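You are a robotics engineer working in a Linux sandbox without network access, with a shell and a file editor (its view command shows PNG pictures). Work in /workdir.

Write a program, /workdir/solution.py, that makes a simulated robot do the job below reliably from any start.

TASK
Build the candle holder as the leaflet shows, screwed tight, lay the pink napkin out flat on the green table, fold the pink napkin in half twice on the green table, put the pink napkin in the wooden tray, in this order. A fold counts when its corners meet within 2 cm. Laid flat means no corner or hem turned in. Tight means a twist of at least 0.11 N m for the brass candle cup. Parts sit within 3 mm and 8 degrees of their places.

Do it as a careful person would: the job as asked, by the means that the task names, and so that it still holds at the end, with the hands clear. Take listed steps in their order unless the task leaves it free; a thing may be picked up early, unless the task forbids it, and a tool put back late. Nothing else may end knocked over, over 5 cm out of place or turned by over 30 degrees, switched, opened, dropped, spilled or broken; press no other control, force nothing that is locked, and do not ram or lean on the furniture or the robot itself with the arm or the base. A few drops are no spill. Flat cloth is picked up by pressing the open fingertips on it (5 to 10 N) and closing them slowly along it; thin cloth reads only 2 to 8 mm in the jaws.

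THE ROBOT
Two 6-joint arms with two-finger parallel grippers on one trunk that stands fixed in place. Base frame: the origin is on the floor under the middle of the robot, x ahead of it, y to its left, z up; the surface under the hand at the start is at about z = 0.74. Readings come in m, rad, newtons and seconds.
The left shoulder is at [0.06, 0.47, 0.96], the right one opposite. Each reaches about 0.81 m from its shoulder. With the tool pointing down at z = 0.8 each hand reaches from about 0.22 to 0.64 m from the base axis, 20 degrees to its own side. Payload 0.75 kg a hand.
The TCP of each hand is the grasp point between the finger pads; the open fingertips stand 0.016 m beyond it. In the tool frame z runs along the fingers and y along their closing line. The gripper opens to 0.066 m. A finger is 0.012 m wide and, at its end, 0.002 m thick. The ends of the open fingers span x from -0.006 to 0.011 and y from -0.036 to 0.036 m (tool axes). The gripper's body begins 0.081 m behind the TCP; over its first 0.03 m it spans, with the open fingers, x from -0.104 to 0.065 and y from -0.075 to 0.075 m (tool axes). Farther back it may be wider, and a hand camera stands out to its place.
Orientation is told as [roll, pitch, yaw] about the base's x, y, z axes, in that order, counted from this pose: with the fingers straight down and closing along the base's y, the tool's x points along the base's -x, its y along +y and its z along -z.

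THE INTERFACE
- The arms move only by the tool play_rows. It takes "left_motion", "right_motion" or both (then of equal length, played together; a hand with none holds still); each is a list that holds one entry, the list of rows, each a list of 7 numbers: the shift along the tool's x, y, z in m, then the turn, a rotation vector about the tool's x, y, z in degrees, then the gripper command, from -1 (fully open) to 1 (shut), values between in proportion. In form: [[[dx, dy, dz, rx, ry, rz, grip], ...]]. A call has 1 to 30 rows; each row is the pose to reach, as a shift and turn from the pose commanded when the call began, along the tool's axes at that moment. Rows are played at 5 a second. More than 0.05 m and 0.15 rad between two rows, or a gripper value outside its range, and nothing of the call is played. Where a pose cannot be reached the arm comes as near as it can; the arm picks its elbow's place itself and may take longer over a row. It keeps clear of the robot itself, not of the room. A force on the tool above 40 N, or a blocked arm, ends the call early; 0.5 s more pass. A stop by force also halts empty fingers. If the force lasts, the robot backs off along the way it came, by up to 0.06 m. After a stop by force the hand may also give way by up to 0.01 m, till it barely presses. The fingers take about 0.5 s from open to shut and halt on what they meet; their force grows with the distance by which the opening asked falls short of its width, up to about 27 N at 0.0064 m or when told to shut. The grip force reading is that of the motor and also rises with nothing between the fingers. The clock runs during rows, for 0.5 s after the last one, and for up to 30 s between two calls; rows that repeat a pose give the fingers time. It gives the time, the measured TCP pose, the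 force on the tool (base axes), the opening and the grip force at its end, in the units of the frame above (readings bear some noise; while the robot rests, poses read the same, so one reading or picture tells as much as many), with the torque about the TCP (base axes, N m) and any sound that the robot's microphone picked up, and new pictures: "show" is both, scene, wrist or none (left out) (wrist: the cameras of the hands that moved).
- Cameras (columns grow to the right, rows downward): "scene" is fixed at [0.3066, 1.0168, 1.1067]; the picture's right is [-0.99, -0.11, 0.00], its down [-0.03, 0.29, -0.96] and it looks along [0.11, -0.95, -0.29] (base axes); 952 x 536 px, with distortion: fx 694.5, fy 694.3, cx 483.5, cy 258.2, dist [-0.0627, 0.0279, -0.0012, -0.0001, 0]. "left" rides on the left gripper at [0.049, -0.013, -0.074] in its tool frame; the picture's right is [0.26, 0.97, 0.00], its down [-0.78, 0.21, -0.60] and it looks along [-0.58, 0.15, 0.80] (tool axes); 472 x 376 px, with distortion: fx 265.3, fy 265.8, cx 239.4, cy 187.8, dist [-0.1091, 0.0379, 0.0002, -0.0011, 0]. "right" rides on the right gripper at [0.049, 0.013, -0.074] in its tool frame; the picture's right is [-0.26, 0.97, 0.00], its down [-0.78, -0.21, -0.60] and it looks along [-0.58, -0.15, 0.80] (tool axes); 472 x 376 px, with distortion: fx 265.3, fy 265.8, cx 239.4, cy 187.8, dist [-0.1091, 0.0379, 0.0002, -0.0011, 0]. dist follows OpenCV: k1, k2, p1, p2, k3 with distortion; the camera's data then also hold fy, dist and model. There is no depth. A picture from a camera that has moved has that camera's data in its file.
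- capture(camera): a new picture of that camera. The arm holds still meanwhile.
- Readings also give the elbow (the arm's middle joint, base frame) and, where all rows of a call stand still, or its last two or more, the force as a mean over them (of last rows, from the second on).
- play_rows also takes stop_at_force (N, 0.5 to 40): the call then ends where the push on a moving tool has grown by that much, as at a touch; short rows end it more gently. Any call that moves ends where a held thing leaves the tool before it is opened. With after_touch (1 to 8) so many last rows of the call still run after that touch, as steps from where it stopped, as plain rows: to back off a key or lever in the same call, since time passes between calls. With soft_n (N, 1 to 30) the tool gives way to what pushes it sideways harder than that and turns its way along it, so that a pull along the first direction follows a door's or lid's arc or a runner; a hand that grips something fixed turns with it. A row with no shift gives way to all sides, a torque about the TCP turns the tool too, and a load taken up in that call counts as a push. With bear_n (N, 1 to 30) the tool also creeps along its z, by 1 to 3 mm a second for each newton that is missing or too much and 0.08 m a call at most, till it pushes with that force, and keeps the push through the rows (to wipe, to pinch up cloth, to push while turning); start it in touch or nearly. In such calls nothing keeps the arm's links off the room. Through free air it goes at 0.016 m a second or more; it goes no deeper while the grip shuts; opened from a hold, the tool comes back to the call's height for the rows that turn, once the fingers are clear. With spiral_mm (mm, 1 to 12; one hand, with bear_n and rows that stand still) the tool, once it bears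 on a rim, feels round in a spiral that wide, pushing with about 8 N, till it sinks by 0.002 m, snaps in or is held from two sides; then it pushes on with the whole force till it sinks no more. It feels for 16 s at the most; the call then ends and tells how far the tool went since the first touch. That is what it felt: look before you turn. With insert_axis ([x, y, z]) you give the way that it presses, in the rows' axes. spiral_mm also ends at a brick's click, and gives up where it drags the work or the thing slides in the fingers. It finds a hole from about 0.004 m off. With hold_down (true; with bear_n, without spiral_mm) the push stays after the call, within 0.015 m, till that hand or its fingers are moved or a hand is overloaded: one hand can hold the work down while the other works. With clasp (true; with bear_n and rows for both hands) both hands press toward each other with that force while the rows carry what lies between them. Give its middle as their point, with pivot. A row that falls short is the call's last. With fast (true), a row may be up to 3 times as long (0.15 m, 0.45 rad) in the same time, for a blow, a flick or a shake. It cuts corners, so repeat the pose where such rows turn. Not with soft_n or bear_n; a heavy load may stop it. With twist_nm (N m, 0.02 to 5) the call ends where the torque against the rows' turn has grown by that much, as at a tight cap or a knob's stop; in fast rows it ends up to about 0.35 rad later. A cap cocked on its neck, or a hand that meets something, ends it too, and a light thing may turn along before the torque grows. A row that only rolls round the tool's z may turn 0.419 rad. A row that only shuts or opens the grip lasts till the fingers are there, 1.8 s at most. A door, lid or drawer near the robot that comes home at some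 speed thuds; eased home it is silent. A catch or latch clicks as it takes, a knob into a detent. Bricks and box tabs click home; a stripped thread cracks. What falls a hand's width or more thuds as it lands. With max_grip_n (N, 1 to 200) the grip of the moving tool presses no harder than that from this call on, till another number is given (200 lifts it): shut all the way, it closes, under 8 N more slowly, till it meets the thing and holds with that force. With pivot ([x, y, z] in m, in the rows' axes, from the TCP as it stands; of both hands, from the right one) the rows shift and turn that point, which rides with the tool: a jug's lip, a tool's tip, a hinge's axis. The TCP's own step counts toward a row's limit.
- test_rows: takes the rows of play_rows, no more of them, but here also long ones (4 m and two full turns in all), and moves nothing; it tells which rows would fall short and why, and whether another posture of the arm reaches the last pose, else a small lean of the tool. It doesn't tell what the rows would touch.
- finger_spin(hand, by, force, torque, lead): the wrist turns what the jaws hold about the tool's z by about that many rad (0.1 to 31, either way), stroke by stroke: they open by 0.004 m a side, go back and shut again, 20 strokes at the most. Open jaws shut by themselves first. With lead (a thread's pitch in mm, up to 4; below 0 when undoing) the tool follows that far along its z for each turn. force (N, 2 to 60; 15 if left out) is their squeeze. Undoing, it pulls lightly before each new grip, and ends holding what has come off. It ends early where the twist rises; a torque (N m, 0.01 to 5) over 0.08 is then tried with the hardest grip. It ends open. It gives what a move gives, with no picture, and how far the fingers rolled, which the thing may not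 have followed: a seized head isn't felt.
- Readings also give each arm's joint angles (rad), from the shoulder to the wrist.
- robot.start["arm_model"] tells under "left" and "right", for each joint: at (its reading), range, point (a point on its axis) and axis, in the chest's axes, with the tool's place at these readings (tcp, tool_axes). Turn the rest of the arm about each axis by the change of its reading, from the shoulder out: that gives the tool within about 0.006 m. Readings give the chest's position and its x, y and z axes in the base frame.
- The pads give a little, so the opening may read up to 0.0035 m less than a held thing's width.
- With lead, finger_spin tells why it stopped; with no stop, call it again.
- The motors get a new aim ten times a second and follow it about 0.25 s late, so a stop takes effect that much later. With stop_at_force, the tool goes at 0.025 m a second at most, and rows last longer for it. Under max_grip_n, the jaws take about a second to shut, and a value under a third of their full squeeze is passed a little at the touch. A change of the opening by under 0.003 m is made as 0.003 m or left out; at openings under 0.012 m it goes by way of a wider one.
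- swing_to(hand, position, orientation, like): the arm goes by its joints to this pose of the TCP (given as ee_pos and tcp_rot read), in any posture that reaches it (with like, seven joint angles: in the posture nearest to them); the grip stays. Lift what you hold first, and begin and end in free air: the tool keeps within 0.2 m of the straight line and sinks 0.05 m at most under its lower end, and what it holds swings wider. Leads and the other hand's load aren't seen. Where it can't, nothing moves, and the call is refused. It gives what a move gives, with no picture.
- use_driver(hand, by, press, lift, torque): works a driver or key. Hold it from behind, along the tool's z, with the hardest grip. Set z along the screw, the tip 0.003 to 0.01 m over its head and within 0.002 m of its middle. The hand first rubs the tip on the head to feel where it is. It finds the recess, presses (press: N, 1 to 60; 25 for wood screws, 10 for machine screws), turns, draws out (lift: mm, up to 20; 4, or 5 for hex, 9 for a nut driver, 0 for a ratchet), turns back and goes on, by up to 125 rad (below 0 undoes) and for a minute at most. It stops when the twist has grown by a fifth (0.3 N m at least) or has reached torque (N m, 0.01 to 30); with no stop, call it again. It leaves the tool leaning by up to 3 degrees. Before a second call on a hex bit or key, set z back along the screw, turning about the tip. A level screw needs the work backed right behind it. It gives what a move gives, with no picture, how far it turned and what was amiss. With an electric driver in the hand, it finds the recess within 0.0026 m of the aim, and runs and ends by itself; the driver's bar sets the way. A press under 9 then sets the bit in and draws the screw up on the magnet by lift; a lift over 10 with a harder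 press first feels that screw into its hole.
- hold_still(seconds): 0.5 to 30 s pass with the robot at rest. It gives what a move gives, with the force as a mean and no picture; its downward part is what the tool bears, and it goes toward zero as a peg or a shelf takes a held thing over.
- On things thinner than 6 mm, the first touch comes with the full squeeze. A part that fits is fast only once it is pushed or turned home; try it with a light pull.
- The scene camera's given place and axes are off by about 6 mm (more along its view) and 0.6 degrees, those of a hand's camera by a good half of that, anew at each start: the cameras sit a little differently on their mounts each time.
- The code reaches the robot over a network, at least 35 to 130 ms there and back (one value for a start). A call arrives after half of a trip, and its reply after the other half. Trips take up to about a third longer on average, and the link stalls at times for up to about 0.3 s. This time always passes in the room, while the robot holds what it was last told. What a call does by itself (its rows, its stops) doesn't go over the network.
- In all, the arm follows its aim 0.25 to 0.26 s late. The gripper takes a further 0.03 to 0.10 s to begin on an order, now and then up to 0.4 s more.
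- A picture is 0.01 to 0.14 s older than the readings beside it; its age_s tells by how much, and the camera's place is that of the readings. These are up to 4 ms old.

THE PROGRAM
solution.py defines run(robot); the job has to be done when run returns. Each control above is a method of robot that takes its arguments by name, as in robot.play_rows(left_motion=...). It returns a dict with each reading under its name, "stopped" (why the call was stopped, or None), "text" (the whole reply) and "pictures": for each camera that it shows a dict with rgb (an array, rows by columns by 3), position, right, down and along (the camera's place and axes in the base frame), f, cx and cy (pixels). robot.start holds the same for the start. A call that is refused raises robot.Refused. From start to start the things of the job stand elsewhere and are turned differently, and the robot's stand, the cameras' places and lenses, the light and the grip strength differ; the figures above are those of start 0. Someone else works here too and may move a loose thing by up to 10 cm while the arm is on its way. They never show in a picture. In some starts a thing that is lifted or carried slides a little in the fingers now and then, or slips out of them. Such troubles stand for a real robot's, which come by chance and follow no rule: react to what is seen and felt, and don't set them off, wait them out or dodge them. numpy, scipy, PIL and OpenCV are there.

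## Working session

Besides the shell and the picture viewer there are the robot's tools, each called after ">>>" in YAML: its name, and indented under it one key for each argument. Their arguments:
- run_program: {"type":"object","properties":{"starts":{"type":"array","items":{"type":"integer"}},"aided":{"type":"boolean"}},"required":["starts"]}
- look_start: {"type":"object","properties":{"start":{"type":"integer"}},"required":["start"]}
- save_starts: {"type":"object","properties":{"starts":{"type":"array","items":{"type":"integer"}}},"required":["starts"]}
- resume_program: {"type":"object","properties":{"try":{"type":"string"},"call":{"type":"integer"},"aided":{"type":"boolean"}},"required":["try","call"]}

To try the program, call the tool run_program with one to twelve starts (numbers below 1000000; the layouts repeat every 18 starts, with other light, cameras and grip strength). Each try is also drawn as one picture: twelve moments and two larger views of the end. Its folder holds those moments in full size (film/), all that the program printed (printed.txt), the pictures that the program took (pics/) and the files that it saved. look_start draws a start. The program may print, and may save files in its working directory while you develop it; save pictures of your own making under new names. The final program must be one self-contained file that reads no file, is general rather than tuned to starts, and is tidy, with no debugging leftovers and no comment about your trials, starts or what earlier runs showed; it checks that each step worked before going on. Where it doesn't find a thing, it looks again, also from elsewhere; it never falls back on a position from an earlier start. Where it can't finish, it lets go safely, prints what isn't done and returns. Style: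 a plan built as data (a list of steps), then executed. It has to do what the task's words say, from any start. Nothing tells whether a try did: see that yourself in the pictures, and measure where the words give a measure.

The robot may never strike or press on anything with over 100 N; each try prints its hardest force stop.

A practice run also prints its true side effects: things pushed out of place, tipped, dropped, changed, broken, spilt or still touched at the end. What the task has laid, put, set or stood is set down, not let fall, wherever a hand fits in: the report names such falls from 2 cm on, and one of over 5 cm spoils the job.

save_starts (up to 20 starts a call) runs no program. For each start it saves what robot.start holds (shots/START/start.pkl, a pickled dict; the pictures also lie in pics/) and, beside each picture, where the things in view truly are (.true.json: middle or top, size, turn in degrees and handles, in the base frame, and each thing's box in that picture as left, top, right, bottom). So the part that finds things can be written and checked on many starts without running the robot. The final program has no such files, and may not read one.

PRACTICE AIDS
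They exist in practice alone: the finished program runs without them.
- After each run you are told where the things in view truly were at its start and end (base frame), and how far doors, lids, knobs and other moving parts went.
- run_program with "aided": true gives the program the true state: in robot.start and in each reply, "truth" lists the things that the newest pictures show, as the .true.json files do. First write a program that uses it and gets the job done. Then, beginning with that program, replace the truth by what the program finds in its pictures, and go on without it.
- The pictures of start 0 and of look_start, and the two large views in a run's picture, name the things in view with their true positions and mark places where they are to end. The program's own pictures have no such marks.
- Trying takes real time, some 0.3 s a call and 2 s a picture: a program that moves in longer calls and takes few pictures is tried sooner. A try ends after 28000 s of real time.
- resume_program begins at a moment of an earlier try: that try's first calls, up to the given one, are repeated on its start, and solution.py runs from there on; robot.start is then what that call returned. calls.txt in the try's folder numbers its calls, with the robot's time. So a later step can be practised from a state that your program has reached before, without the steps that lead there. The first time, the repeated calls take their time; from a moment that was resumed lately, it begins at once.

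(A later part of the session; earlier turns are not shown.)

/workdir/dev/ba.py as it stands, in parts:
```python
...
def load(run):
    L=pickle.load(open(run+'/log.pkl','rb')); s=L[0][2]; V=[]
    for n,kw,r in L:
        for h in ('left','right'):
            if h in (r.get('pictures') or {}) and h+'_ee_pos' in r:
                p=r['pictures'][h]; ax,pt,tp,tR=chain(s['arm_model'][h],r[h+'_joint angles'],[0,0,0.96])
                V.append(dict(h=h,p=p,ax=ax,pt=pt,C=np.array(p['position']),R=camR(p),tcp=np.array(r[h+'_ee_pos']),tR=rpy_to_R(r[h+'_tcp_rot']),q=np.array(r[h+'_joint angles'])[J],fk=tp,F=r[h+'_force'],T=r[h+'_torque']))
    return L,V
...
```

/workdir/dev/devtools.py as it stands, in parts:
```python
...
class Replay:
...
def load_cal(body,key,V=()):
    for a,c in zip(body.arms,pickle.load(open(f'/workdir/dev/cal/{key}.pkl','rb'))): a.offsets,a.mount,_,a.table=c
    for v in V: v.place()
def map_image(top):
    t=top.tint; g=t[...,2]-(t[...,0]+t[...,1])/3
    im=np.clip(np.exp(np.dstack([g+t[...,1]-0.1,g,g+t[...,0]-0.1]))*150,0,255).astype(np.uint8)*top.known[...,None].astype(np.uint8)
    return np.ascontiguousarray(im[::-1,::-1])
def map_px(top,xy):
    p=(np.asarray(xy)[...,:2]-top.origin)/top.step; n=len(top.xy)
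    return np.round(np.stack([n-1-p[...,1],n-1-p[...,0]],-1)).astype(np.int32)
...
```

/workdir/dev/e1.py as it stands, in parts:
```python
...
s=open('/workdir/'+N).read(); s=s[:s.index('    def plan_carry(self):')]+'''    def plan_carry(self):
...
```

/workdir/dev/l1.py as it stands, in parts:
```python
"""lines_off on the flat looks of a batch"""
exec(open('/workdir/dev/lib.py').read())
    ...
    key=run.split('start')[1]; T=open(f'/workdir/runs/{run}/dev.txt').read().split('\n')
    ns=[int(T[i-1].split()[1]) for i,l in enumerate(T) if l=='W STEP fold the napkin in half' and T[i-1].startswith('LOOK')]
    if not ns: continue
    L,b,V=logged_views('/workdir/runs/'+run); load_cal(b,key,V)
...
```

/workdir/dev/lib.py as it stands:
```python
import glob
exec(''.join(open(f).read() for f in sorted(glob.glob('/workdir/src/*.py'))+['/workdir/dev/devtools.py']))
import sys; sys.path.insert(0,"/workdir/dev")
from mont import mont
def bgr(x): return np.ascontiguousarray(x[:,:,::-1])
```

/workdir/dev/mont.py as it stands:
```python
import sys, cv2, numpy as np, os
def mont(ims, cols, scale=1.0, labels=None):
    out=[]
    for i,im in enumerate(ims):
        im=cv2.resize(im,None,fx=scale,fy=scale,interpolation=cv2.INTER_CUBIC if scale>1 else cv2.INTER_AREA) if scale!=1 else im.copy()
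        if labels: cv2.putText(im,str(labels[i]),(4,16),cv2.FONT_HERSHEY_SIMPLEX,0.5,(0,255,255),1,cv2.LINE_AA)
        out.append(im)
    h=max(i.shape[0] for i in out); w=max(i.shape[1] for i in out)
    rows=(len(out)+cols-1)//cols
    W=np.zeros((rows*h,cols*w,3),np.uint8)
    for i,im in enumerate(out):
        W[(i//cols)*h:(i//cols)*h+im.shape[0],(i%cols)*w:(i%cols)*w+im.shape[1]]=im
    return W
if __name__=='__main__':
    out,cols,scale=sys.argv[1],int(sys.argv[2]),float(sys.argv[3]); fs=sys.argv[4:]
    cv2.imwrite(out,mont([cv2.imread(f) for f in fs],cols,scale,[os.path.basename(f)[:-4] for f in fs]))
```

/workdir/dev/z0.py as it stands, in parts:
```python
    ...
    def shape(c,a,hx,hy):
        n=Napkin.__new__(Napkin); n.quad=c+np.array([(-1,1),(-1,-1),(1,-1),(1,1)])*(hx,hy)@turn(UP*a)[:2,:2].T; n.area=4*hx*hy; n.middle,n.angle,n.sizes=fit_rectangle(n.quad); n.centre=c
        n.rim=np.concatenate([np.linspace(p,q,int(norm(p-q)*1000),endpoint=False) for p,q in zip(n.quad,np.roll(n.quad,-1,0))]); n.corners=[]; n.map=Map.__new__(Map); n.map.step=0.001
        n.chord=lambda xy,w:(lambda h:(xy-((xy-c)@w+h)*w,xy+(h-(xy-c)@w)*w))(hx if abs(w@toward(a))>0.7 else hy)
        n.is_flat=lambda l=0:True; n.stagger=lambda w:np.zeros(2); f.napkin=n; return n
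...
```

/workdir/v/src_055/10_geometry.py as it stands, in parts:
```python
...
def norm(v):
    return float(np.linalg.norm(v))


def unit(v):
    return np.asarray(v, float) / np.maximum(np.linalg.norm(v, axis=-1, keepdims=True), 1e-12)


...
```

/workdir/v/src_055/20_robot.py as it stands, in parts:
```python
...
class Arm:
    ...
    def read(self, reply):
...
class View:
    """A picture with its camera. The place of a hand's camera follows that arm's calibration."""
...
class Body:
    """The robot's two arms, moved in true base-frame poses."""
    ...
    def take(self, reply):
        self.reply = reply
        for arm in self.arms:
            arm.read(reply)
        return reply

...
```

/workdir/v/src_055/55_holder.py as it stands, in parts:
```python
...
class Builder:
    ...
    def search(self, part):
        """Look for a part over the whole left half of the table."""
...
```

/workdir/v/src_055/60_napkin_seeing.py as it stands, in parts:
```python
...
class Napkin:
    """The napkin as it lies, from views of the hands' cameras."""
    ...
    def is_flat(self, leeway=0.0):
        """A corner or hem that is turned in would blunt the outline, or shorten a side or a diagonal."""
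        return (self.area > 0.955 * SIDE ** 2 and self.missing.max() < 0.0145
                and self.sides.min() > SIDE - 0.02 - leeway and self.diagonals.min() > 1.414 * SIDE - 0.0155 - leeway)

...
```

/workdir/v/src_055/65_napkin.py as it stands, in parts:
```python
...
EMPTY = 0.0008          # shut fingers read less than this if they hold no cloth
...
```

```bash
cd /workdir; for s in 18 20 21 23 25 26 27 31 32; do echo == $s; awk '/STEP fold the napkin in half$/{f=1} /STEP lay|STEP find the tray/{f=0} f' runs/055_start$s/dev.txt | grep -E '^W|^LOOK' | grep -v STEP | sed -E 's/array\(//g; s/\)//g; s/ +/ /g; s/\[\[[-0-9\., ]+\], \[[-0-9\., ]+\]\] \[0/[0/; s/area.*True//' | awk '/^LOOK/{print; n++; next} n%2==1' | cut -c1-170; done
```

```text
== 18
LOOK 414 rt 1357  0.5 0.758 [[499, 265, 3], [567, -49, 6], [557, -52, 3], [494, 260, 1]]
W fold ([0.3777, 0.071 ], -1.3734007628483786 ([0.45, 0.02], -0.9 0.131 [0.7, 0.4]
W line left [-0.0004 -0.0031]
W line right [ 0.0062 -0.0003]
W e [[1.4, 2.9, 4. ], [-0.2, -0.3, 4.2]]
W e [[-0.8, 0.5, 3.8], [-0.1, -0.4, 4.1]]
W pinch [0.0131] [0.0032] [0.0025]
W slid None [[ 0., 1., -3.], [14., -4., -5.]] [[10., -9., 2.], [ 9., 15., -0.]] 0.0131 0.0025 9
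W pinch [0.0131] [0.0035] [0.0035]
W held 0.0035 0.0025 [[442, 228, 3], [500, -48, 6], [495, -47, 4], [441, 226, 1]]
W carried [0.0035, 0.0025] [[581, -19, 7], [603, -45, 13], [594, -48, 14], [579, -24, 4]]
W carried [0.0035, 0.0025] [[567, 14, 1], [574, 12, 6], [569, 14, 4], [566, 6, 1]]
LOOK 444 rt 1578  0.26 0.763 [[566, 15, 1], [574, 13, 6], [568, 14, 4], [565, 7, 1]]
== 20
LOOK 448 rt 1415  0.51 0.755 [[569, -68, 2], [561, -69, 1], [490, 242, 1], [499, 241, 2]]
W fold ([0.3806, 0.0553], -1.364273843476568 ([0.4375, 0.02 ], -0.9 0.132 [0.7, 0.4]
W line left [-0.0002 0.001 ]
W line right [ 0.0022 -0.0006]
W e [[-1.4, -0.3, -1.9], [ 2. , -2.2, -0.7]]
W e [[-1.4, -0.2, -1.9], [ 0.8, 2.8, -1.4]]
W e [[-1.4, -0.2, -1.9], [-2.4, -2.1, -2.4]]
W e [[-1.3, -0.3, -1.9], [ 1.4, 1.7, -1.5]]
W pinch [0.0126] [0.0023] [0.0023]
W slid None [[-0., -3., 3.], [14., -4., 2.]] [[ 6., -5., 6.], [ 9., 12., -4.]] 0.0142 0.0023 5
W pinch [0.0144] [0.0023] [0.0018]
W held 0.0018 0.0023 [[494, -70, 2], [486, -83, 1], [428, 209, 1], [435, 208, 2]]
W carried [0.0018, 0.0023] [[588, -46, 10], [470, -131, 1], [492, -42, 4], [573, -37, 3]]
W carried [0.0018, 0.0023] [[560, 11, 2], [477, -121, 1], [469, -29, 1], [548, 8, 1]]
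LOOK 482 rt 1621  0.31 0.779 [[560, 11, 2], [476, -121, 1], [469, -30, 1], [548, 8, 1]]
LOOK 603 rt 2520  0.51 0.755 [[491, 258, 1], [498, 251, 3], [548, -65, 1], [553, -60, 1]]
W fold ([0.3769, 0.0651], -1.40393044263672 ([0.45 , 0.036], -0.9 0.14 [0.7, 0.55]
W line left [-0.004 -0.0063]
W line right [ 0.0002 -0.0071]
W e [[-2. , -1.6, -1.9], [-0.5, 0.3, -1. ]]
W pinch [0.0146] [0.0] [0.0]
W AGAIN the fingers have not got the crease
LOOK 620 rt 2576  0.5 0.757 [[497, 252, 1], [512, 232, 4], [554, -46, 2], [557, -51, 1]]
LOOK 648 rt 2755  0.27 0.761 [[566, 36, 2], [559, 41, 1], [552, 24, 3], [555, 18, 2]]
== 21
LOOK 413 rt 1261  0.51 0.756 [[496, 253, 5], [553, -64, 2], [549, -66, 1], [485, 237, 9]]
W fold ([0.3824, 0.069 ], -1.3985522387495755 ([0.4625, 0.02 ], -0.9 0.133 [0.7, 0.55]
W line left [ 0.0007 -0.0039]
W line right [ 0.0063 -0.0014]
W e [[-0.8, -1.2, -0.1], [-1.1, -1.3, 0.7]]
W pinch [0.0125] [0.0043] [0.0043]
W slid None [[-2., -5., 0.], [14., -7., -1.]] [[ 8., -10., 6.], [ 7., 12., -7.]] 0.014 0.0043 5
W pinch [0.014] [0.0023] [0.002]
W held 0.002 0.0043 [[432, 215, 3], [485, -54, 3], [485, -62, 1], [420, 200, 7]]
W carried [0.002, 0.0043] [[588, -17, 1], [610, -38, 13], [601, -39, 1], [579, -28, 14]]
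W carried [0.002, 0.0043] [[564, 4, 1], [569, -4, 3], [570, -13, 1], [539, -2, 1]]
LOOK 441 rt 1455  0.27 0.762 [[564, 4, 1], [569, -4, 3], [570, -12, 1], [538, -2, 1]]
== 23
LOOK 613 rt 1736  0.5 0.755 [[549, -75, 3], [544, -80, 1], [493, 234, 1], [483, 228, 15]]
W fold ([0.3791, 0.0627], -1.412618872535049 ([0.4375, 0.02 ], -0.9 0.132 [0.7, 0.4]
W line left [-0.0006 0.004 ]
W line right [0.0013 0.0043]
W e [[ 0.8, -0.1, 1.2], [ 0.8, -2.4, 1.1]]
W e [[ 0.9, -0.1, 1.1], [-2.3, 2.7, 0.4]]
W e [[ 0.9, -0.1, 1.1], [-0.2, 0. , 0.6]]
W pinch [0.0138] [0.0035] [0.0024]
W slid None [[-1., -2., -1.], [16., -2., 3.]] [[ 8., -8., 7.], [10., 13., 1.]] 0.0126 0.0022 3
W pinch [0.0126] [0.0024] [0.0024]
W held 0.0024 0.0022 [[472, -70, 4], [467, -79, 1], [444, 201, 2], [431, 193, 14]]
W carried [0.0022, 0.0024] [[583, -52, 15], [512, -118, 1], [490, -41, 1], [553, -42, 14]]
W carried [0.0022, 0.0024] [[548, 2, 1], [497, -104, 1], [475, -26, 1], [520, -1, 1]]
LOOK 645 rt 2113  0.31 0.774 [[547, 2, 1], [497, -104, 1], [475, -25, 1], [520, -1, 2]]
== 25
LOOK 633 rt 2295  0.51 0.755 [[559, -73, 6], [553, -75, 1], [499, 236, 1], [489, 226, 2]]
W fold ([0.3812, 0.0636], -1.3840124444621789 ([0.4625, 0.02 ], -0.9 0.133 [0.7, 0.55]
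W line left [0.0008 0.0012]
W line right [0.0046 0.0024]
W e [[-0.3, 0.2, -0.5], [-1.2, 1.1, 0.3]]
W pinch [0.0146] [0.0032] [0.0022]
W slid None [[-1., -6., 0.], [16., -7., -1.]] [[ 6., -8., 6.], [ 7., 9., -4.]] 0.0129 0.0022 4
W pinch [0.0129] [0.0043] [0.0024]
W held 0.0024 0.0022 [[497, -59, 7], [494, -62, 1], [444, 200, 1], [430, 190, 2]]
W carried [0.0022, 0.0022] [[614, -52, 13], [599, -59, 1], [594, -42, 7], [580, -53, 18]]
W carried [0.002, 0.0022] [[583, -8, 9], [577, -17, 1], [573, -5, 3], [553, 0, 1]]
LOOK 661 rt 2482  0.27 0.76 [[582, -7, 8], [577, -17, 1], [573, -4, 3], [553, 1, 1]]
== 26
LOOK 487 rt 1593  0.51 0.755 [[491, 252, 1], [497, 248, 1], [549, -70, 3], [550, -68, 1]]
W fold ([0.382, 0.065], -1.3825704592451986 ([0.425, 0.004], -1.0 0.137 [0.7, 0.25]
W line left [-0.004 -0.0058]
W line right [ 0.0045 -0.0022]
W e [[-0. , -1.8, 0.1], [1.2, 0.8, 0.1]]
W e [[-0.1, 1.9, 0.1], [1.3, 0.8, 0.1]]
W e [[ 1.1, -1. , -0.5], [1.3, 0.8, 0. ]]
W pinch [0.0134] [0.0033] [0.0033]
W slid None [[-4., -4., 0.], [12., -4., 0.]] [[ 8., -10., 1.], [ 8., 12., -5.]] 0.0136 0.0033 6
W pinch [0.0121] [0.0022] [0.0022]
W held 0.0022 0.0033 [[427, 220, 1], [433, 211, 1], [482, -62, 2], [482, -75, 1]]
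W carried [0.0022, 0.0033] [[434, -60, 1], [552, -68, 2], [560, -77, 14], [488, -112, 1]]
W carried [0.0022, 0.0033] [[438, -48, 1], [534, -27, 1], [536, -25, 2], [473, -126, 1]]
LOOK 519 rt 1841  0.32 0.773 [[438, -48, 1], [534, -26, 1], [535, -23, 2], [472, -126, 1]]
LOOK 650 rt 2687  0.51 0.755 [[555, -73, 1], [554, -71, 1], [489, 241, 1], [498, 245, 5]]
W fold ([0.3784, 0.06 ], -1.3889000940765308 ([0.425, 0.004], -1.0 0.133 [0.7, 0.25]
W line left [0.0016 0.0023]
W line right [0.0047 0.0019]
W e [[-2. , -0.5, 0.4], [1.4, 1. , 0.4]]
W pinch [0.0136] [0.0035] [0.0035]
W slid None [[ 3., -3., 0.], [16., -4., 1.]] [[ 7., -7., 13.], [ 9., 14., -5.]] 0.0132 0.0035 8
W pinch [0.0132] [0.0033] [0.0026]
W held 0.0026 0.0035 [[492, -62, 2], [492, -62, 1], [439, 207, 1], [441, 210, 5]]
W carried [0.0022, 0.0035] [[582, -77, 30], [576, -71, 30], [555, -62, 11], [558, -59, 9]]
W carried [0.0022, 0.0033] [[542, -25, 3], [538, -21, 1], [531, -31, 1], [534, -25, 1]]
LOOK 678 rt 2890  0.27 0.757 [[542, -24, 2], [538, -21, 1], [531, -30, 1], [534, -24, 1]]
== 27
LOOK 529 rt 1352  0.51 0.757 [[501, 245, 2], [556, -72, 1], [550, -75, 1], [483, 229, 2]]
W fold ([0.3794, 0.0673], -1.3958282743628583 ([0.4625, 0.02 ], -0.9 0.131 [0.7, 0.55]
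W line left [ 0.0003 -0.0015]
W line right [ 0.0054 -0.0016]
W e [[-0.9, -1.8, 1.9], [0.3, 0.2, 1.1]]
W e [[1.1, 1.1, 1.8], [0.4, 0.2, 0.9]]
W pinch [0.0132] [0.0038] [0.0038]
W slid None [[-4., -2., -1.], [ 9., -2., 1.]] [[ 9., -8., 0.], [ 6., 14., -6.]] 0.0143 0.0038 8
W pinch [0.0143] [0.0032] [0.0027]
W held 0.0027 0.0038 [[435, 212, 3], [487, -67, 2], [486, -68, 1], [423, 196, 2]]
W carried [0.0024, 0.0038] [[602, -33, 12], [631, -56, 22], [625, -47, 19], [594, -42, 20]]
W carried [0.0024, 0.0038] [[566, 5, 1], [581, -1, 3], [582, 0, 2], [556, -6, 0]]
LOOK 559 rt 1563  0.27 0.762 [[566, 5, 1], [581, -1, 3], [582, 0, 2], [555, -6, 0]]
== 31
LOOK 398 rt 1176  0.5 0.757 [[482, 267, 9], [546, -48, 2], [544, -55, 1], [480, 265, 1]]
W fold ([0.3686, 0.0809], -1.392894086697593 ([0.4375, 0.052 ], -0.9 0.131 [0.7, 0.4]
W line left [ 0.0012 -0.0013]
W line right [ 0.0098 -0.0038]
W e [[-0.6, -2.8, -3.7], [-2.9, 0.6, -0.7]]
W e [[ 2.5, 0.4, -3.3], [-2.9, 0.8, -0.7]]
W pinch [0.0137] [0.004] [0.0029]
W slid None [[-2., -1., 4.], [12., -4., -1.]] [[ 9., -10., 3.], [ 8., 13., -5.]] 0.0132 0.0029 10
W pinch [0.0132] [0.0053] [0.0051]
W held 0.0051 0.0029 [[409, 234, 10], [488, -31, 2], [489, -37, 1], [411, 235, 1]]
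W carried [0.0024, 0.0029] [[564, 13, 7], [602, -12, 22], [582, -7, 1], [567, 2, 3]]
W carried [0.0024, 0.0029] [[542, 41, 1], [555, 46, 3], [555, 29, 1], [543, 32, 1]]
LOOK 428 rt 1390  0.28 0.766 [[542, 41, 1], [554, 46, 3], [554, 29, 1], [543, 32, 1]]
== 32
LOOK 360 rt 1047  0.5 0.758 [[499, 251, 7], [555, -64, 2], [544, -65, 1], [497, 249, 1]]
W fold ([0.3806, 0.0693], -1.3826289822101532 ([0.4625, 0.02 ], -0.9 0.13 [0.7, 0.55]
W line left [ 0.0015 -0.0028]
W line right [ 0.0035 -0.0024]
W e [[-1.5, -1.8, -0.5], [-0.5, 0.2, 0.7]]
W pinch [0.0133] [0.0036] [0.0022]
W slid None [[-1., -5., 0.], [13., -7., -3.]] [[ 8., -10., 5.], [ 8., 12., -1.]] 0.014 0.0022 6
W pinch [0.014] [0.005] [0.0029]
W held 0.0029 0.0022 [[432, 213, 7], [487, -67, 2], [481, -66, 1], [433, 213, 1]]
W carried [0.0029, 0.0022] [[593, -33, 6], [624, -62, 19], [612, -58, 17], [600, -39, 4]]
W carried [0.0029, 0.0022] [[571, 2, 1], [576, -1, 3], [570, -1, 2], [573, -5, 1]]
LOOK 388 rt 1272  0.27 0.755 [[570, 3, 1], [574, 0, 3], [569, 0, 2], [571, -4, 1]]
```

```bash
cd /workdir; cat > dev/a2.py <<'E'
import sys,re,glob,numpy as np,ast
rows=[]
for B in sys.argv[1:]:
  for d in sorted(glob.glob(f'/workdir/runs/{B}_start*'),key=lambda s:int(s.split('start')[1])):
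    step='';cur=None;last=None
    for l in open(d+'/dev.txt'):
        if l.startswith('W STEP'): step=l[7:].strip(); cur={'p':[],'line':[]}
        m=re.search(r'\[\[.*\]\]$',l.strip())
        if l.startswith('LOOK') and m:
            c=np.array(ast.literal_eval(m.group(0)),float)
            if 'again' in step and cur.get('held') is not None:
                D=np.linalg.norm(c[:,None]-c[None],axis=2); h=cur['held']; D0=np.linalg.norm(last[:,None]-last[None],axis=2)
                pr=[(0,3),(1,2)] if D0[0,1]<100 else [(0,1),(3,2)]
                pr.sort(key=lambda p:-last[list(p),0].sum())
                sh=[round(D0[p]-np.linalg.norm(h[p[0]]-h[p[1]])) for p in pr]
                rows.append(f"{B}_{d.split('start')[1]:4} gap {D.max():4.0f} R {cur['p'][0]} L {cur['p'][1] if len(cur['p'])>1 else ''} dspan {cur.get('ds')} shorten {sh} lineR {cur['line'][-1]}"); cur['held']=None
            last=c
        if 'again' in step:
            if l.startswith('W pinch'): cur['p'].append([round(1000*float(x),1) for x in re.findall(r'[\d\.]+',l)])
            if l.startswith('W slid'): cur['ds']=l.split()[-1]
            if l.startswith('W line'): cur['line'].append([round(1000*float(x)) for x in re.findall(r'-?[\d\.]+',l)])
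            if l.startswith('W held') and m: cur['held']=np.array(ast.literal_eval(m.group(0)),float)
            if l.startswith('W AGAIN') and 'got' in l: rows.append(f"{B}_{d.split('start')[1]:4} EMPTY    R {cur['p']} lineR {cur['line'][-1]}")
print('\n'.join(rows))
E
python3 dev/a2.py 054 055 | awk '!/EMPTY/ || c[$1]++<2'
```

```text
054_1    EMPTY    R [[14.4, 2.7, 2.7], [12.9, 11.1, 10.2]] lineR [10, 1]
054_4    gap   27 R [13.9, 3.9, 2.2] L [12.5, 3.5, 2.8] dspan 5 shorten [52, 51] lineR [5, -1]
054_11   gap   22 R [13.7, 2.7, 2.7] L [12.2, 3.0, 3.0] dspan 8 shorten [39, 37] lineR [5, -7]
054_22   gap   10 R [14.0, 3.4, 2.2] L [12.6, 3.4, 2.8] dspan 8 shorten [37, 36] lineR [2, -1]
054_40   gap  127 R [12.6, 3.0, 3.0] L [13.6, 2.3, 2.3] dspan 7 shorten [34, 26] lineR [4, -1]
054_47   gap   11 R [14.0, 3.5, 2.1] L [14.3, 3.5, 3.5] dspan 7 shorten [51, 48] lineR [1, -2]
054_58   gap   24 R [14.9, 2.2, 1.6] L [14.9, 3.1, 3.1] dspan 13 shorten [47, 66] lineR [2, -2]
054_76   gap   13 R [12.7, 3.7, 3.7] L [12.3, 2.2, 1.8] dspan 22 shorten [35, 36] lineR [1, -1]
054_94   EMPTY    R [[14.0, 0.0, 0.0]] lineR [5, -3]
054_94   gap  115 R [12.6, 1.8, 1.4] L [15.0, 2.4, 2.4] dspan 17 shorten [40, 49] lineR [2, 2]
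054_112  gap   18 R [12.7, 3.8, 3.8] L [14.0, 3.0, 2.4] dspan 13 shorten [44, 38] lineR [2, -2]
054_130  gap    8 R [13.2, 3.9, 3.9] L [14.1, 3.3, 2.7] dspan 7 shorten [36, 36] lineR [3, -2]
055_18   gap   12 R [13.1, 3.2, 2.5] L [13.1, 3.5, 3.5] dspan 9 shorten [39, 40] lineR [6, 0]
055_20   gap  156 R [12.6, 2.3, 2.3] L [14.4, 2.3, 1.8] dspan 5 shorten [33, 21] lineR [2, -1]
055_20   EMPTY    R [[14.6, 0.0, 0.0]] lineR [0, -7]
055_20   gap   23 R [13.5, 2.2, 1.6] L [12.8, 3.4, 2.3] dspan 7 shorten [30, 36] lineR [7, -8]
055_21   gap   34 R [12.5, 4.3, 4.3] L [14.0, 2.3, 2.0] dspan 5 shorten [48, 40] lineR [6, -1]
055_23   gap  117 R [13.8, 3.5, 2.4] L [12.6, 2.4, 2.4] dspan 3 shorten [37, 44] lineR [1, 4]
055_24   EMPTY    R [[15.6, 0.0, 0.0]] lineR [-2, -4]
055_24   EMPTY    R [[15.5, 0.0, 0.0]] lineR [-2, -6]
055_25   gap   31 R [14.6, 3.2, 2.2] L [12.9, 4.3, 2.4] dspan 4 shorten [49, 49] lineR [5, 2]
055_26   gap  121 R [13.4, 3.3, 3.3] L [12.1, 2.2, 2.2] dspan 6 shorten [45, 25] lineR [4, -2]
055_26   gap   13 R [13.6, 3.5, 3.5] L [13.2, 3.3, 2.6] dspan 8 shorten [46, 45] lineR [5, 2]
055_27   gap   28 R [13.2, 3.8, 3.8] L [14.3, 3.2, 2.7] dspan 8 shorten [38, 40] lineR [5, -2]
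055_30   EMPTY    R [[16.0, 0.0, 0.0]] lineR [-3, -5]
055_30   EMPTY    R [[16.0, 0.0, 0.0]] lineR [-2, -6]
055_31   gap   18 R [13.7, 4.0, 2.9] L [13.2, 5.3, 5.1] dspan 10 shorten [45, 43] lineR [10, -4]
055_32   gap    7 R [13.3, 3.6, 2.2] L [14.0, 5.0, 2.9] dspan 6 shorten [35, 34] lineR [4, -2]
```

```bash
cd /workdir; for s in 18 20 21 23 24 25 26 27 30 31 32; do echo == $s; grep -B1 -m1 'STEP fold the napkin in half$' runs/055_start$s/dev.txt | head -1 | sed -E 's/ +/ /g' | cut -c1-200;  awk '/STEP fold the napkin in half$/{f=1} /STEP fold the napkin in half again/{exit} f' runs/055_start$s/dev.txt | grep -E '^W (carried|pinch|line)|^LOOK' | sed -E 's/array\(//g; s/\)//g; s/ +/ /g; s/area.*True//' | tr '\n' ';' | sed 's/W //g' | cut -c1-420; echo; done
```

```text
== 18
LOOK 392 rt 1232 area 0.997 [310. 311. 311. 319.] [443. 443.] [327. 332.] [2. 8. 3. 5.] True 0.99 0.746 [[581, 150, 2], [589, -173, 2], [265, -177, 1], [259, 139, 1]]
line left [0.0005 0. ];line right [0.0005 0. ];pinch [0.0133, 0.0131] [0.0023, 0.0023] [0.0023, 0.0023];carried [0.0021, 0.0023] [[550, 269, 12], [613, -48, 15], [611, -45, 16], [548, 263, 9]];carried [0.0021, 0.0023] [[499, 264, 3], [568, -50, 6], [558, -53, 3], [495, 260, 1]];LOOK 414 rt 1357  0.5 0.758 [[499, 265, 3], [567, -49, 6], [557, -52, 3], [494, 260, 1]];

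== 20
LOOK 422 rt 1284 area 0.999 [315. 309. 317. 315.] [447. 442.] [325. 327.] [10. 4. 4. 5.] True 0.98 0.745 [[577, -162, 2], [252, -152, 3], [257, 165, 1], [581, 159, 1]]
line left [-0.0035 0.0001];line right [ 0.001 -0. ];pinch [0.0137, 0.0131] [0.0023, 0.002] [0.002, 0.002];carried [0.002, 0.0018] [[603, -61, 2], [597, -61, 2], [549, 253, 7], [550, 249, 3]];carried [0.002, 0.002] [[564, -64, 2], [557, -65, 1], [494, 249, 1], [503, 247, 2]];LOOK 448 rt 1415  0.51 0.755 [[569, -68, 2], [561, -69, 1], [490, 242, 1], [499, 241, 2]];

== 21
LOOK 391 rt 1145 area 1.012 [314. 311. 317. 317.] [443. 447.] [326. 329.] [11. 3. 5. 2.] True 0.98 0.75 [[625, 162, 1], [624, -163, 1], [296, -160, 1], [305, 153, 10]]
line left [-0.0025 0. ];line right [-0.002 0. ];pinch [0.0129, 0.0137] [0.0023, 0.0023] [0.0023, 0.0023];carried [0.0023, 0.0023] [[534, 263, 5], [598, -54, 6], [582, -58, 4], [531, 251, 10]];carried [0.0023, 0.0023] [[497, 253, 5], [553, -64, 2], [549, -66, 1], [485, 237, 10]];LOOK 413 rt 1261  0.51 0.756 [[496, 253, 5], [553, -64, 2], [549, -66, 1], [485, 237, 9]];

== 23
LOOK 591 rt 1593 area 1.001 [314. 312. 314. 304.] [441. 438.] [323. 325.] [ 7. 4. 5. 14.] True 1.0 0.749 [[616, -142, 2], [292, -135, 4], [302, 184, 1], [609, 174, 7]]
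line left [ 0. -0.];line right [-0.001 0. ];pinch [0.0136, 0.0131] [0.0022, 0.0022] [0.0019, 0.0022];carried [0.0019, 0.0022] [[606, -59, 5], [589, -68, 6], [539, 245, 5], [546, 246, 19]];carried [0.0019, 0.0022] [[552, -74, 3], [546, -79, 1], [493, 234, 1], [483, 228, 15]];LOOK 613 rt 1736  0.5 0.755 [[549, -75, 3], [544, -80, 1], [493, 234, 1], [483, 228, 15]];

== 24
LOOK 435 rt 1306 area 1.013 [305. 319. 312. 315.] [445. 440.] [323. 331.] [ 6. 6. 0. 14.] True 0.98 0.753 [[511, 137, 1], [602, -163, 1], [287, -230, 1], [222, 84, 1]]
line left [0.002 0.0004];line right [-0.0005 -0.0001];pinch [0.0128, 0.0128] [0.0024, 0.0022] [0.0019, 0.0022];carried [0.0019, 0.0022] [[498, 242, 17], [606, -52, 3], [593, -55, 2], [496, 249, 9]];carried [0.0019, 0.0022] [[466, 234, 4], [565, -65, 1], [562, -68, 1], [465, 240, 4]];LOOK 461 rt 1430  0.51 0.749 [[466, 236, 3], [562, -65, 1], [558, -68, 1], [466, 241, 2]];

== 25
LOOK 611 rt 2132 area 0.996 [304. 311. 313. 316.] [439. 441.] [326. 325.] [ 6. 2. 5. 11.] True 0.99 0.747 [[611, -119, 1], [289, -128, 7], [283, 192, 1], [590, 189, 1]]
line left [0.0025 0.0001];line right [-0.0025 -0.0001];pinch [0.0134, 0.0129] [0.0024, 0.0022] [0.0019, 0.0022];carried [0.0019, 0.0022] [[610, -67, 9], [590, -65, 8], [545, 242, 3], [543, 232, 20]];carried [0.0019, 0.0022] [[560, -73, 6], [555, -76, 1], [499, 236, 1], [490, 226, 2]];LOOK 633 rt 2295  0.51 0.755 [[559, -73, 6], [553, -75, 1], [499, 236, 1], [489, 226, 2]];

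== 26
LOOK 463 rt 1458 area 0.995 [313. 315. 315. 311.] [444. 443.] [326. 322.] [5. 5. 5. 4.] True 1.0 0.748 [[241, 161, 1], [564, 157, 1], [562, -165, 2], [240, -164, 1]]
line left [-0.001 0. ];line right [ 0.003 -0. ];pinch [0.0143, 0.0132] [0.0022, 0.0022] [0.0022, 0.0022];carried [0.0022, 0.0022] [[536, 258, 3], [539, 256, 6], [600, -61, 11], [597, -59, 3]];carried [0.0022, 0.0022] [[492, 253, 1], [499, 249, 1], [549, -69, 3], [550, -68, 1]];LOOK 487 rt 1593  0.51 0.755 [[491, 252, 1], [497, 248, 1], [549, -70, 3], [550, -68, 1]];

== 27
LOOK 507 rt 1205 area 0.997 [314. 307. 315. 316.] [440. 446.] [321. 327.] [11. 5. 2. 9.] True 0.99 0.748 [[614, 181, 1], [608, -143, 1], [281, -134, 1], [308, 173, 1]]
line left [ 0. -0.];line right [-0. 0.];pinch [0.0143, 0.014] [0.0022, 0.0024] [0.0019, 0.0019];carried [0.0019, 0.0019] [[543, 250, 8], [616, -63, 9], [595, -68, 4], [546, 239, 15]];carried [0.0019, 0.0019] [[501, 245, 2], [558, -72, 1], [551, -75, 1], [483, 229, 2]];LOOK 529 rt 1352  0.51 0.757 [[501, 245, 2], [556, -72, 1], [550, -75, 1], [483, 229, 2]];

== 30
LOOK 388 rt 1212 area 0.97 [314. 307. 315. 307.] [441. 438.] [322. 321.] [4. 5. 6. 4.] True 0.97 0.747 [[566, 235, 1], [575, -81, 1], [251, -87, 1], [243, 226, 1]]
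line left [0. 0.];line right [-0.001 -0. ];pinch [0.014, 0.0138] [0.0022, 0.0022] [0.0022, 0.002];carried [0.0022, 0.002] [[538, 274, 1], [607, -34, 3], [588, -39, 1], [530, 275, 1]];carried [0.0022, 0.002] [[500, 269, 1], [559, -42, 1], [555, -46, 1], [499, 271, 1]];LOOK 410 rt 1335  0.51 0.748 [[498, 268, 1], [559, -42, 1], [555, -46, 1], [497, 270, 1]];

== 31
LOOK 376 rt 1058 area 0.998 [317. 316. 316. 309.] [437. 452.] [324. 335.] [5. 4. 1. 5.] True 0.98 0.749 [[553, 251, 9], [571, -71, 1], [246, -89, 1], [241, 236, 1]]
line left [-0.007 -0.0001];line right [-0.0005 -0. ];pinch [0.0139, 0.0135] [0.0022, 0.0022] [0.0022, 0.0019];carried [0.0022, 0.0019] [[532, 277, 6], [604, -36, 7], [588, -44, 2], [524, 272, 2]];carried [0.0022, 0.0019] [[485, 269, 9], [546, -47, 2], [544, -54, 1], [483, 267, 1]];LOOK 398 rt 1176  0.5 0.757 [[482, 267, 9], [546, -48, 2], [544, -55, 1], [480, 265, 1]];

== 32
LOOK 338 rt 945 area 0.992 [323. 310. 313. 309.] [443. 444.] [328. 323.] [ 2. 10. 0. 5.] True 0.97 0.748 [[607, 195, 8], [605, -123, 1], [282, -116, 1], [286, 203, 1]]
line left [-0.0045 0.0001];line right [-0.003 0.0001];pinch [0.0137, 0.013] [0.0022, 0.0022] [0.0018, 0.0018];carried [0.0018, 0.0018] [[544, 255, 5], [613, -58, 11], [595, -57, 10], [535, 252, 1]];carried [0.0018, 0.0018] [[499, 250, 7], [557, -64, 2], [545, -65, 1], [497, 248, 1]];LOOK 360 rt 1047  0.5 0.758 [[499, 251, 7], [555, -64, 2], [544, -65, 1], [497, 249, 1]];
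```

```bash
cd /workdir; python3 - <<'E'
import cv2,numpy as np,re
ims=[]
for s in (21,23,25,27):
    T=[l for l in open(f'runs/055_start{s}/dev.txt') if l.startswith(('LOOK','W STEP'))]
    i=T.index('W STEP fold the napkin in half\n')
    ns=[int(l.split()[1]) for l in T[i-1:] if l.startswith('LOOK')][:3]
    col=[]
    for n in ns:
        im=cv2.imread(f'runs/055_start{s}/nap{n:03d}.png'); h=im.shape[0]; k=200; im=im[h//2-k:h//2+k,h//2-k:h//2+k].copy(); cv2.putText(im,f'{s}:{n}',(5,15),0,0.5,(255,255,255),1); col.append(im)
    ims.append(np.vstack(col))
cv2.imwrite('v/a.png',np.hstack(ims))
E
```

```text
(no output)
```

View /workdir/v/a.png

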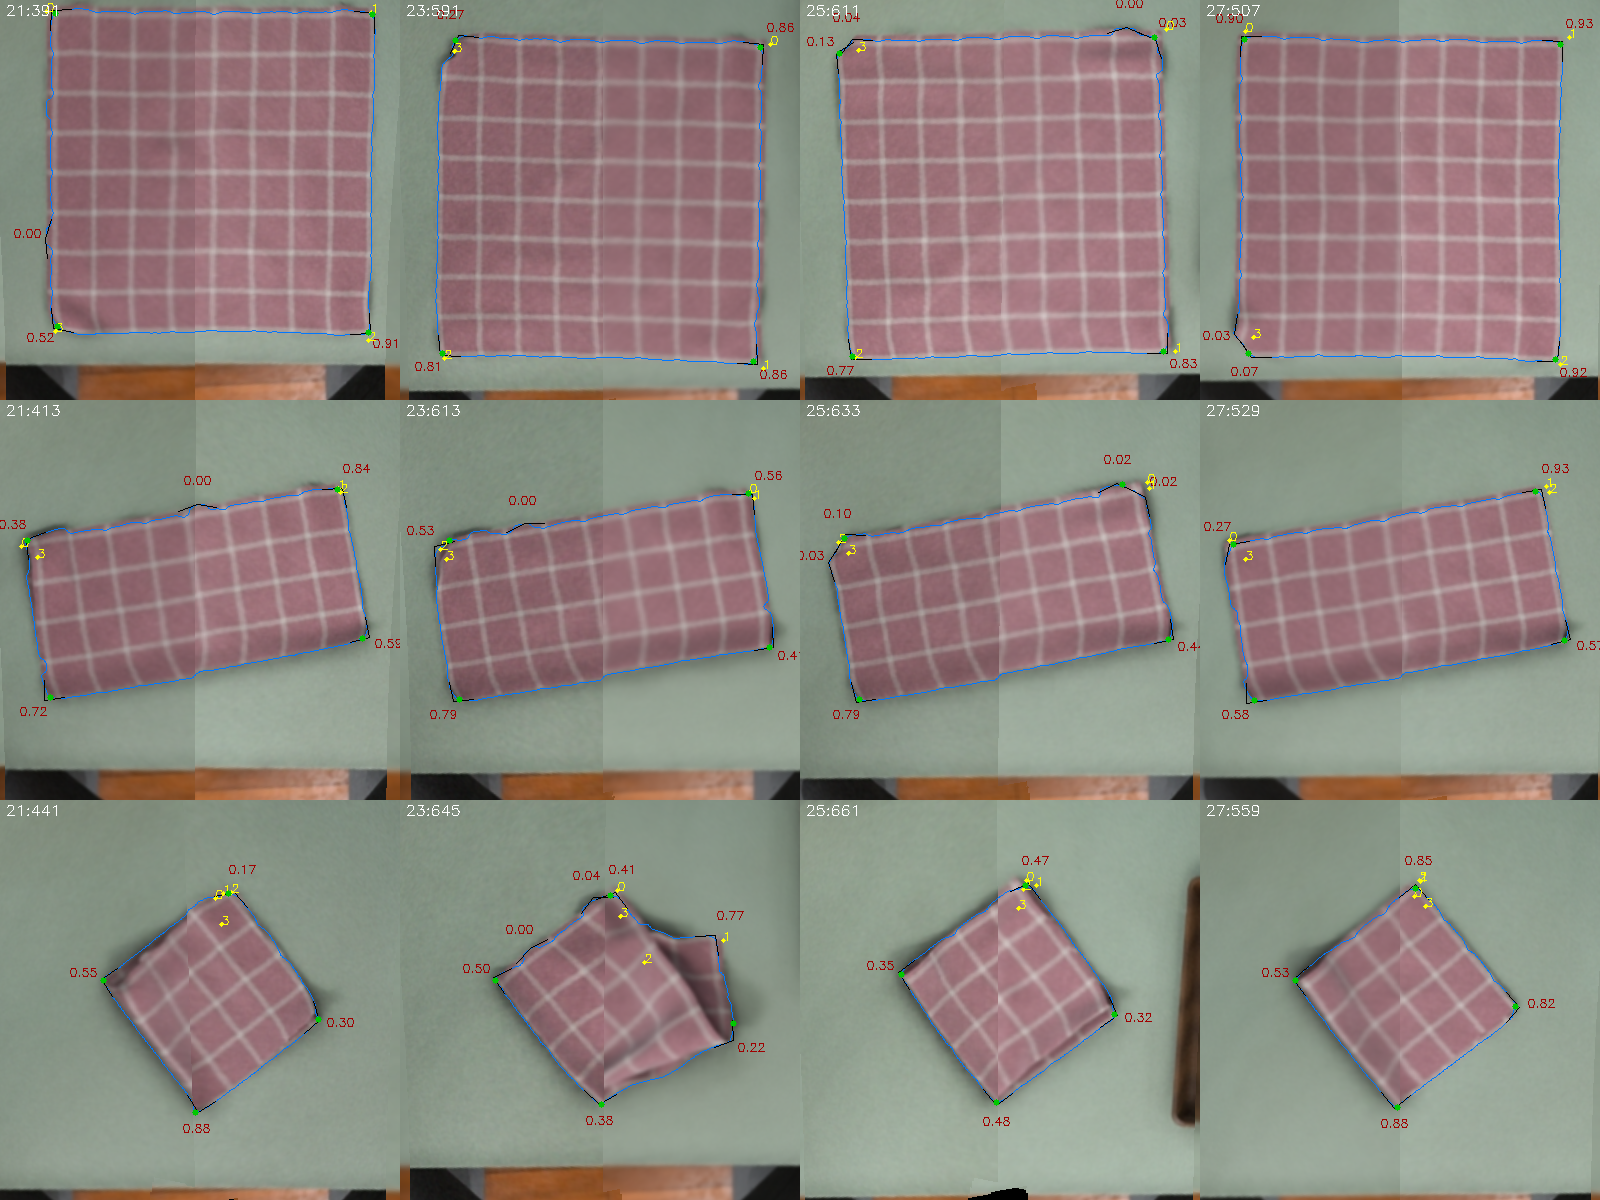

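```bash
cd /workdir; cat > dev/a3.py <<'E'
"""recompute open napkins of runs -> v/open/RUN.pkl"""
exec(open('/workdir/dev/lib.py').read())
import re,ast
cv2.setNumThreads(1)
os.makedirs('/workdir/v/open',exist_ok=True)
for run in sys.argv[1:]:
    key=run.split('start')[1]; looks={}; acts=[]; prev=None
    for l in open(f'/workdir/runs/{run}/dev.txt'):
        if l.startswith(('W sweep','W square','W stroke','W fetch','W stretch','W fold','W AGAIN')): acts.append(l.strip())
        if l.startswith('LOOK'):
            w=l.split(); looks[int(w[1])]=dict(run=run,n=int(w[1]),area=float(w[5]),acts=acts,prev=prev,true=np.array(ast.literal_eval(re.search(r'\[\[.*\]\]$',l.strip()).group(0)))/1000); acts=[]; prev=int(w[1])
    want={n for n,d in looks.items() if d['area']>0.9}; V={}
    with open(f'/workdir/runs/{run}/log.pkl','rb') as f:
        n=-1
        while True:
            try: name,kw,r=pickle.load(f)
            except Exception: break
            n+=1
            if n==0: body=Body(Replay(r)); load_cal(body,key)
            if n+1 in want or n in want or n+2 in want:
                if 'left_ee_pos' in r: body.take(r)
                for c,p in (r.get('pictures') or {}).items():
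                    if c!='scene': p['rgb']=cv2.imdecode(p['rgb'],1); V[n]=View(p,{'left':body.left,'right':body.right}[c])
    for n in want:
        if n in V and n-1 in V:
            d=looks[n]; d['views']=[(v.rgb,v.matrix,v.dist,v.pos,v.rot,v.arm.table,v.free) for v in (V[n-1],V[n])]
            nap=Napkin([V[n-1],V[n]],d['true'].mean(0)[:2],0.24)
            d.update(quad=nap.quad,missing=nap.missing,sides=nap.sides,diag=nap.diagonals,flat=nap.is_flat(),score=[max([c.score for c in nap.corners if norm(c.xy-xy)<0.015],default=0) for xy in nap.quad])
            im=np.pad(map_image(nap.map),((40,40),(40,40),(0,0))); d['crops']=[im[y:y+80,x:x+80] for x,y in map_px(nap.map,nap.quad)]
    pickle.dump(looks,open(f'/workdir/v/open/{run}.pkl','wb'))
E
time (ls runs | grep -E '^05[2-5]' | xargs -n 12 -P 2 python3 dev/a3.py)
```

```text
real	0m14.082s
user	0m20.551s
sys	0m2.297s
```

```bash
cd /workdir; time (ls runs | grep -E '^0(4[4-9]|5[01])' | xargs -n 12 -P 2 python3 dev/a3.py 2>&1 | tail -3); cat > dev/a4.py <<'E'
exec(open('/workdir/dev/lib.py').read())
R=[]
for f in sorted(glob.glob('/workdir/v/open/*.pkl')):
    for n,d in pickle.load(open(f,'rb')).items():
        if 'quad' in d and d['flat']:
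            c=d['true']; own=[int(np.linalg.norm(c[:,:2]-q,axis=1).argmin()) for q in d['quad']]
            if len(set(own))<4: continue
            for k,o in enumerate(own):
                # how far the true corner lies inside the outline's ideal corner, with the common shift removed
                q=d['quad']; e=c[own,:2]-q; sh=np.median(e,0); u=unit(q[k]-q.mean(0))
                diag=norm(c[o,:2]-c[o-2,:2]); other=norm(c[o-1,:2]-c[o-3,:2])
                R.append(dict(tag=f"{d['run'][1:3]}_{d['run'][9:]}:{n}",k=k,own=o,score=d['score'][k],miss=1000*d['missing'][k],diag=1000*diag,other=1000*other,z=1000*c[o,2],crop=d['crops'][k],ins=-1000*(e[k]-sh)@u,minscore=min(d['score'])))
print(len(R)//4,'flat looks')
S=np.array([r['score'] for r in R]); print(np.histogram(S,np.arange(0,1.01,0.1))[0])
for lo in np.arange(0,1,0.1):
    r=[x for x in R if lo<=x['score']<lo+0.1]
    if r: print(round(lo,1),len(r),'own odd',sum(x['own']%2 for x in r),'diag',np.percentile([x['diag'] for x in r],[10,50,90]).round(),'miss',np.percentile([x['miss'] for x in r],[10,50,90]).round(),'z',np.percentile([x['z'] for x in r],[50,90]).round())
low=sorted([r for r in R if r['score']<0.72],key=lambda r:r['score'])[:91]; ims=[]
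for r in low:
    im=cv2.resize(r['crop'],(136,136),interpolation=cv2.INTER_CUBIC); cv2.putText(im,f"{r['score']:.2f} m{r['miss']:.0f} o{r['own']}",(2,12),0,0.42,(0,0,0),1); cv2.putText(im,f"d{r['diag']:.0f} z{r['z']:.0f} i{r['ins']:.0f}",(2,130),0,0.42,(0,0,0),1); ims.append(im)
while len(ims)%13: ims.append(ims[0]*0)
cv2.imwrite('/workdir/v/a.png',np.vstack([np.hstack(ims[k:k+13]) for k in range(0,len(ims),13)]))
E
python3 dev/a4.py
```

```text
104 flat looks
[  3   4   5  13  12  19  22  46 170 122]
0.0 3 own odd 1 diag [449. 450. 452.] miss [ 6.  8. 10.] z [10. 13.]
0.1 4 own odd 2 diag [436. 441. 448.] miss [10. 12. 13.] z [ 2. 10.]
0.2 5 own odd 1 diag [446. 455. 457.] miss [ 5.  6. 12.] z [2. 8.]
0.3 13 own odd 8 diag [447. 450. 455.] miss [ 2.  5. 11.] z [2. 9.]
0.4 12 own odd 10 diag [449. 453. 457.] miss [3. 5. 9.] z [2. 3.]
0.5 19 own odd 12 diag [442. 451. 456.] miss [1. 4. 7.] z [1. 5.]
0.6 22 own odd 6 diag [447. 453. 456.] miss [2. 6. 9.] z [1. 6.]
0.7 46 own odd 20 diag [445. 452. 458.] miss [2. 5. 9.] z [1. 9.]
0.8 170 own odd 83 diag [449. 453. 458.] miss [1. 5. 9.] z [ 1. 10.]
0.9 122 own odd 65 diag [451. 455. 459.] miss [1. 3. 7.] z [1. 3.]
real	0m22.342s
user	0m38.755s
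sys	0m4.755s
```

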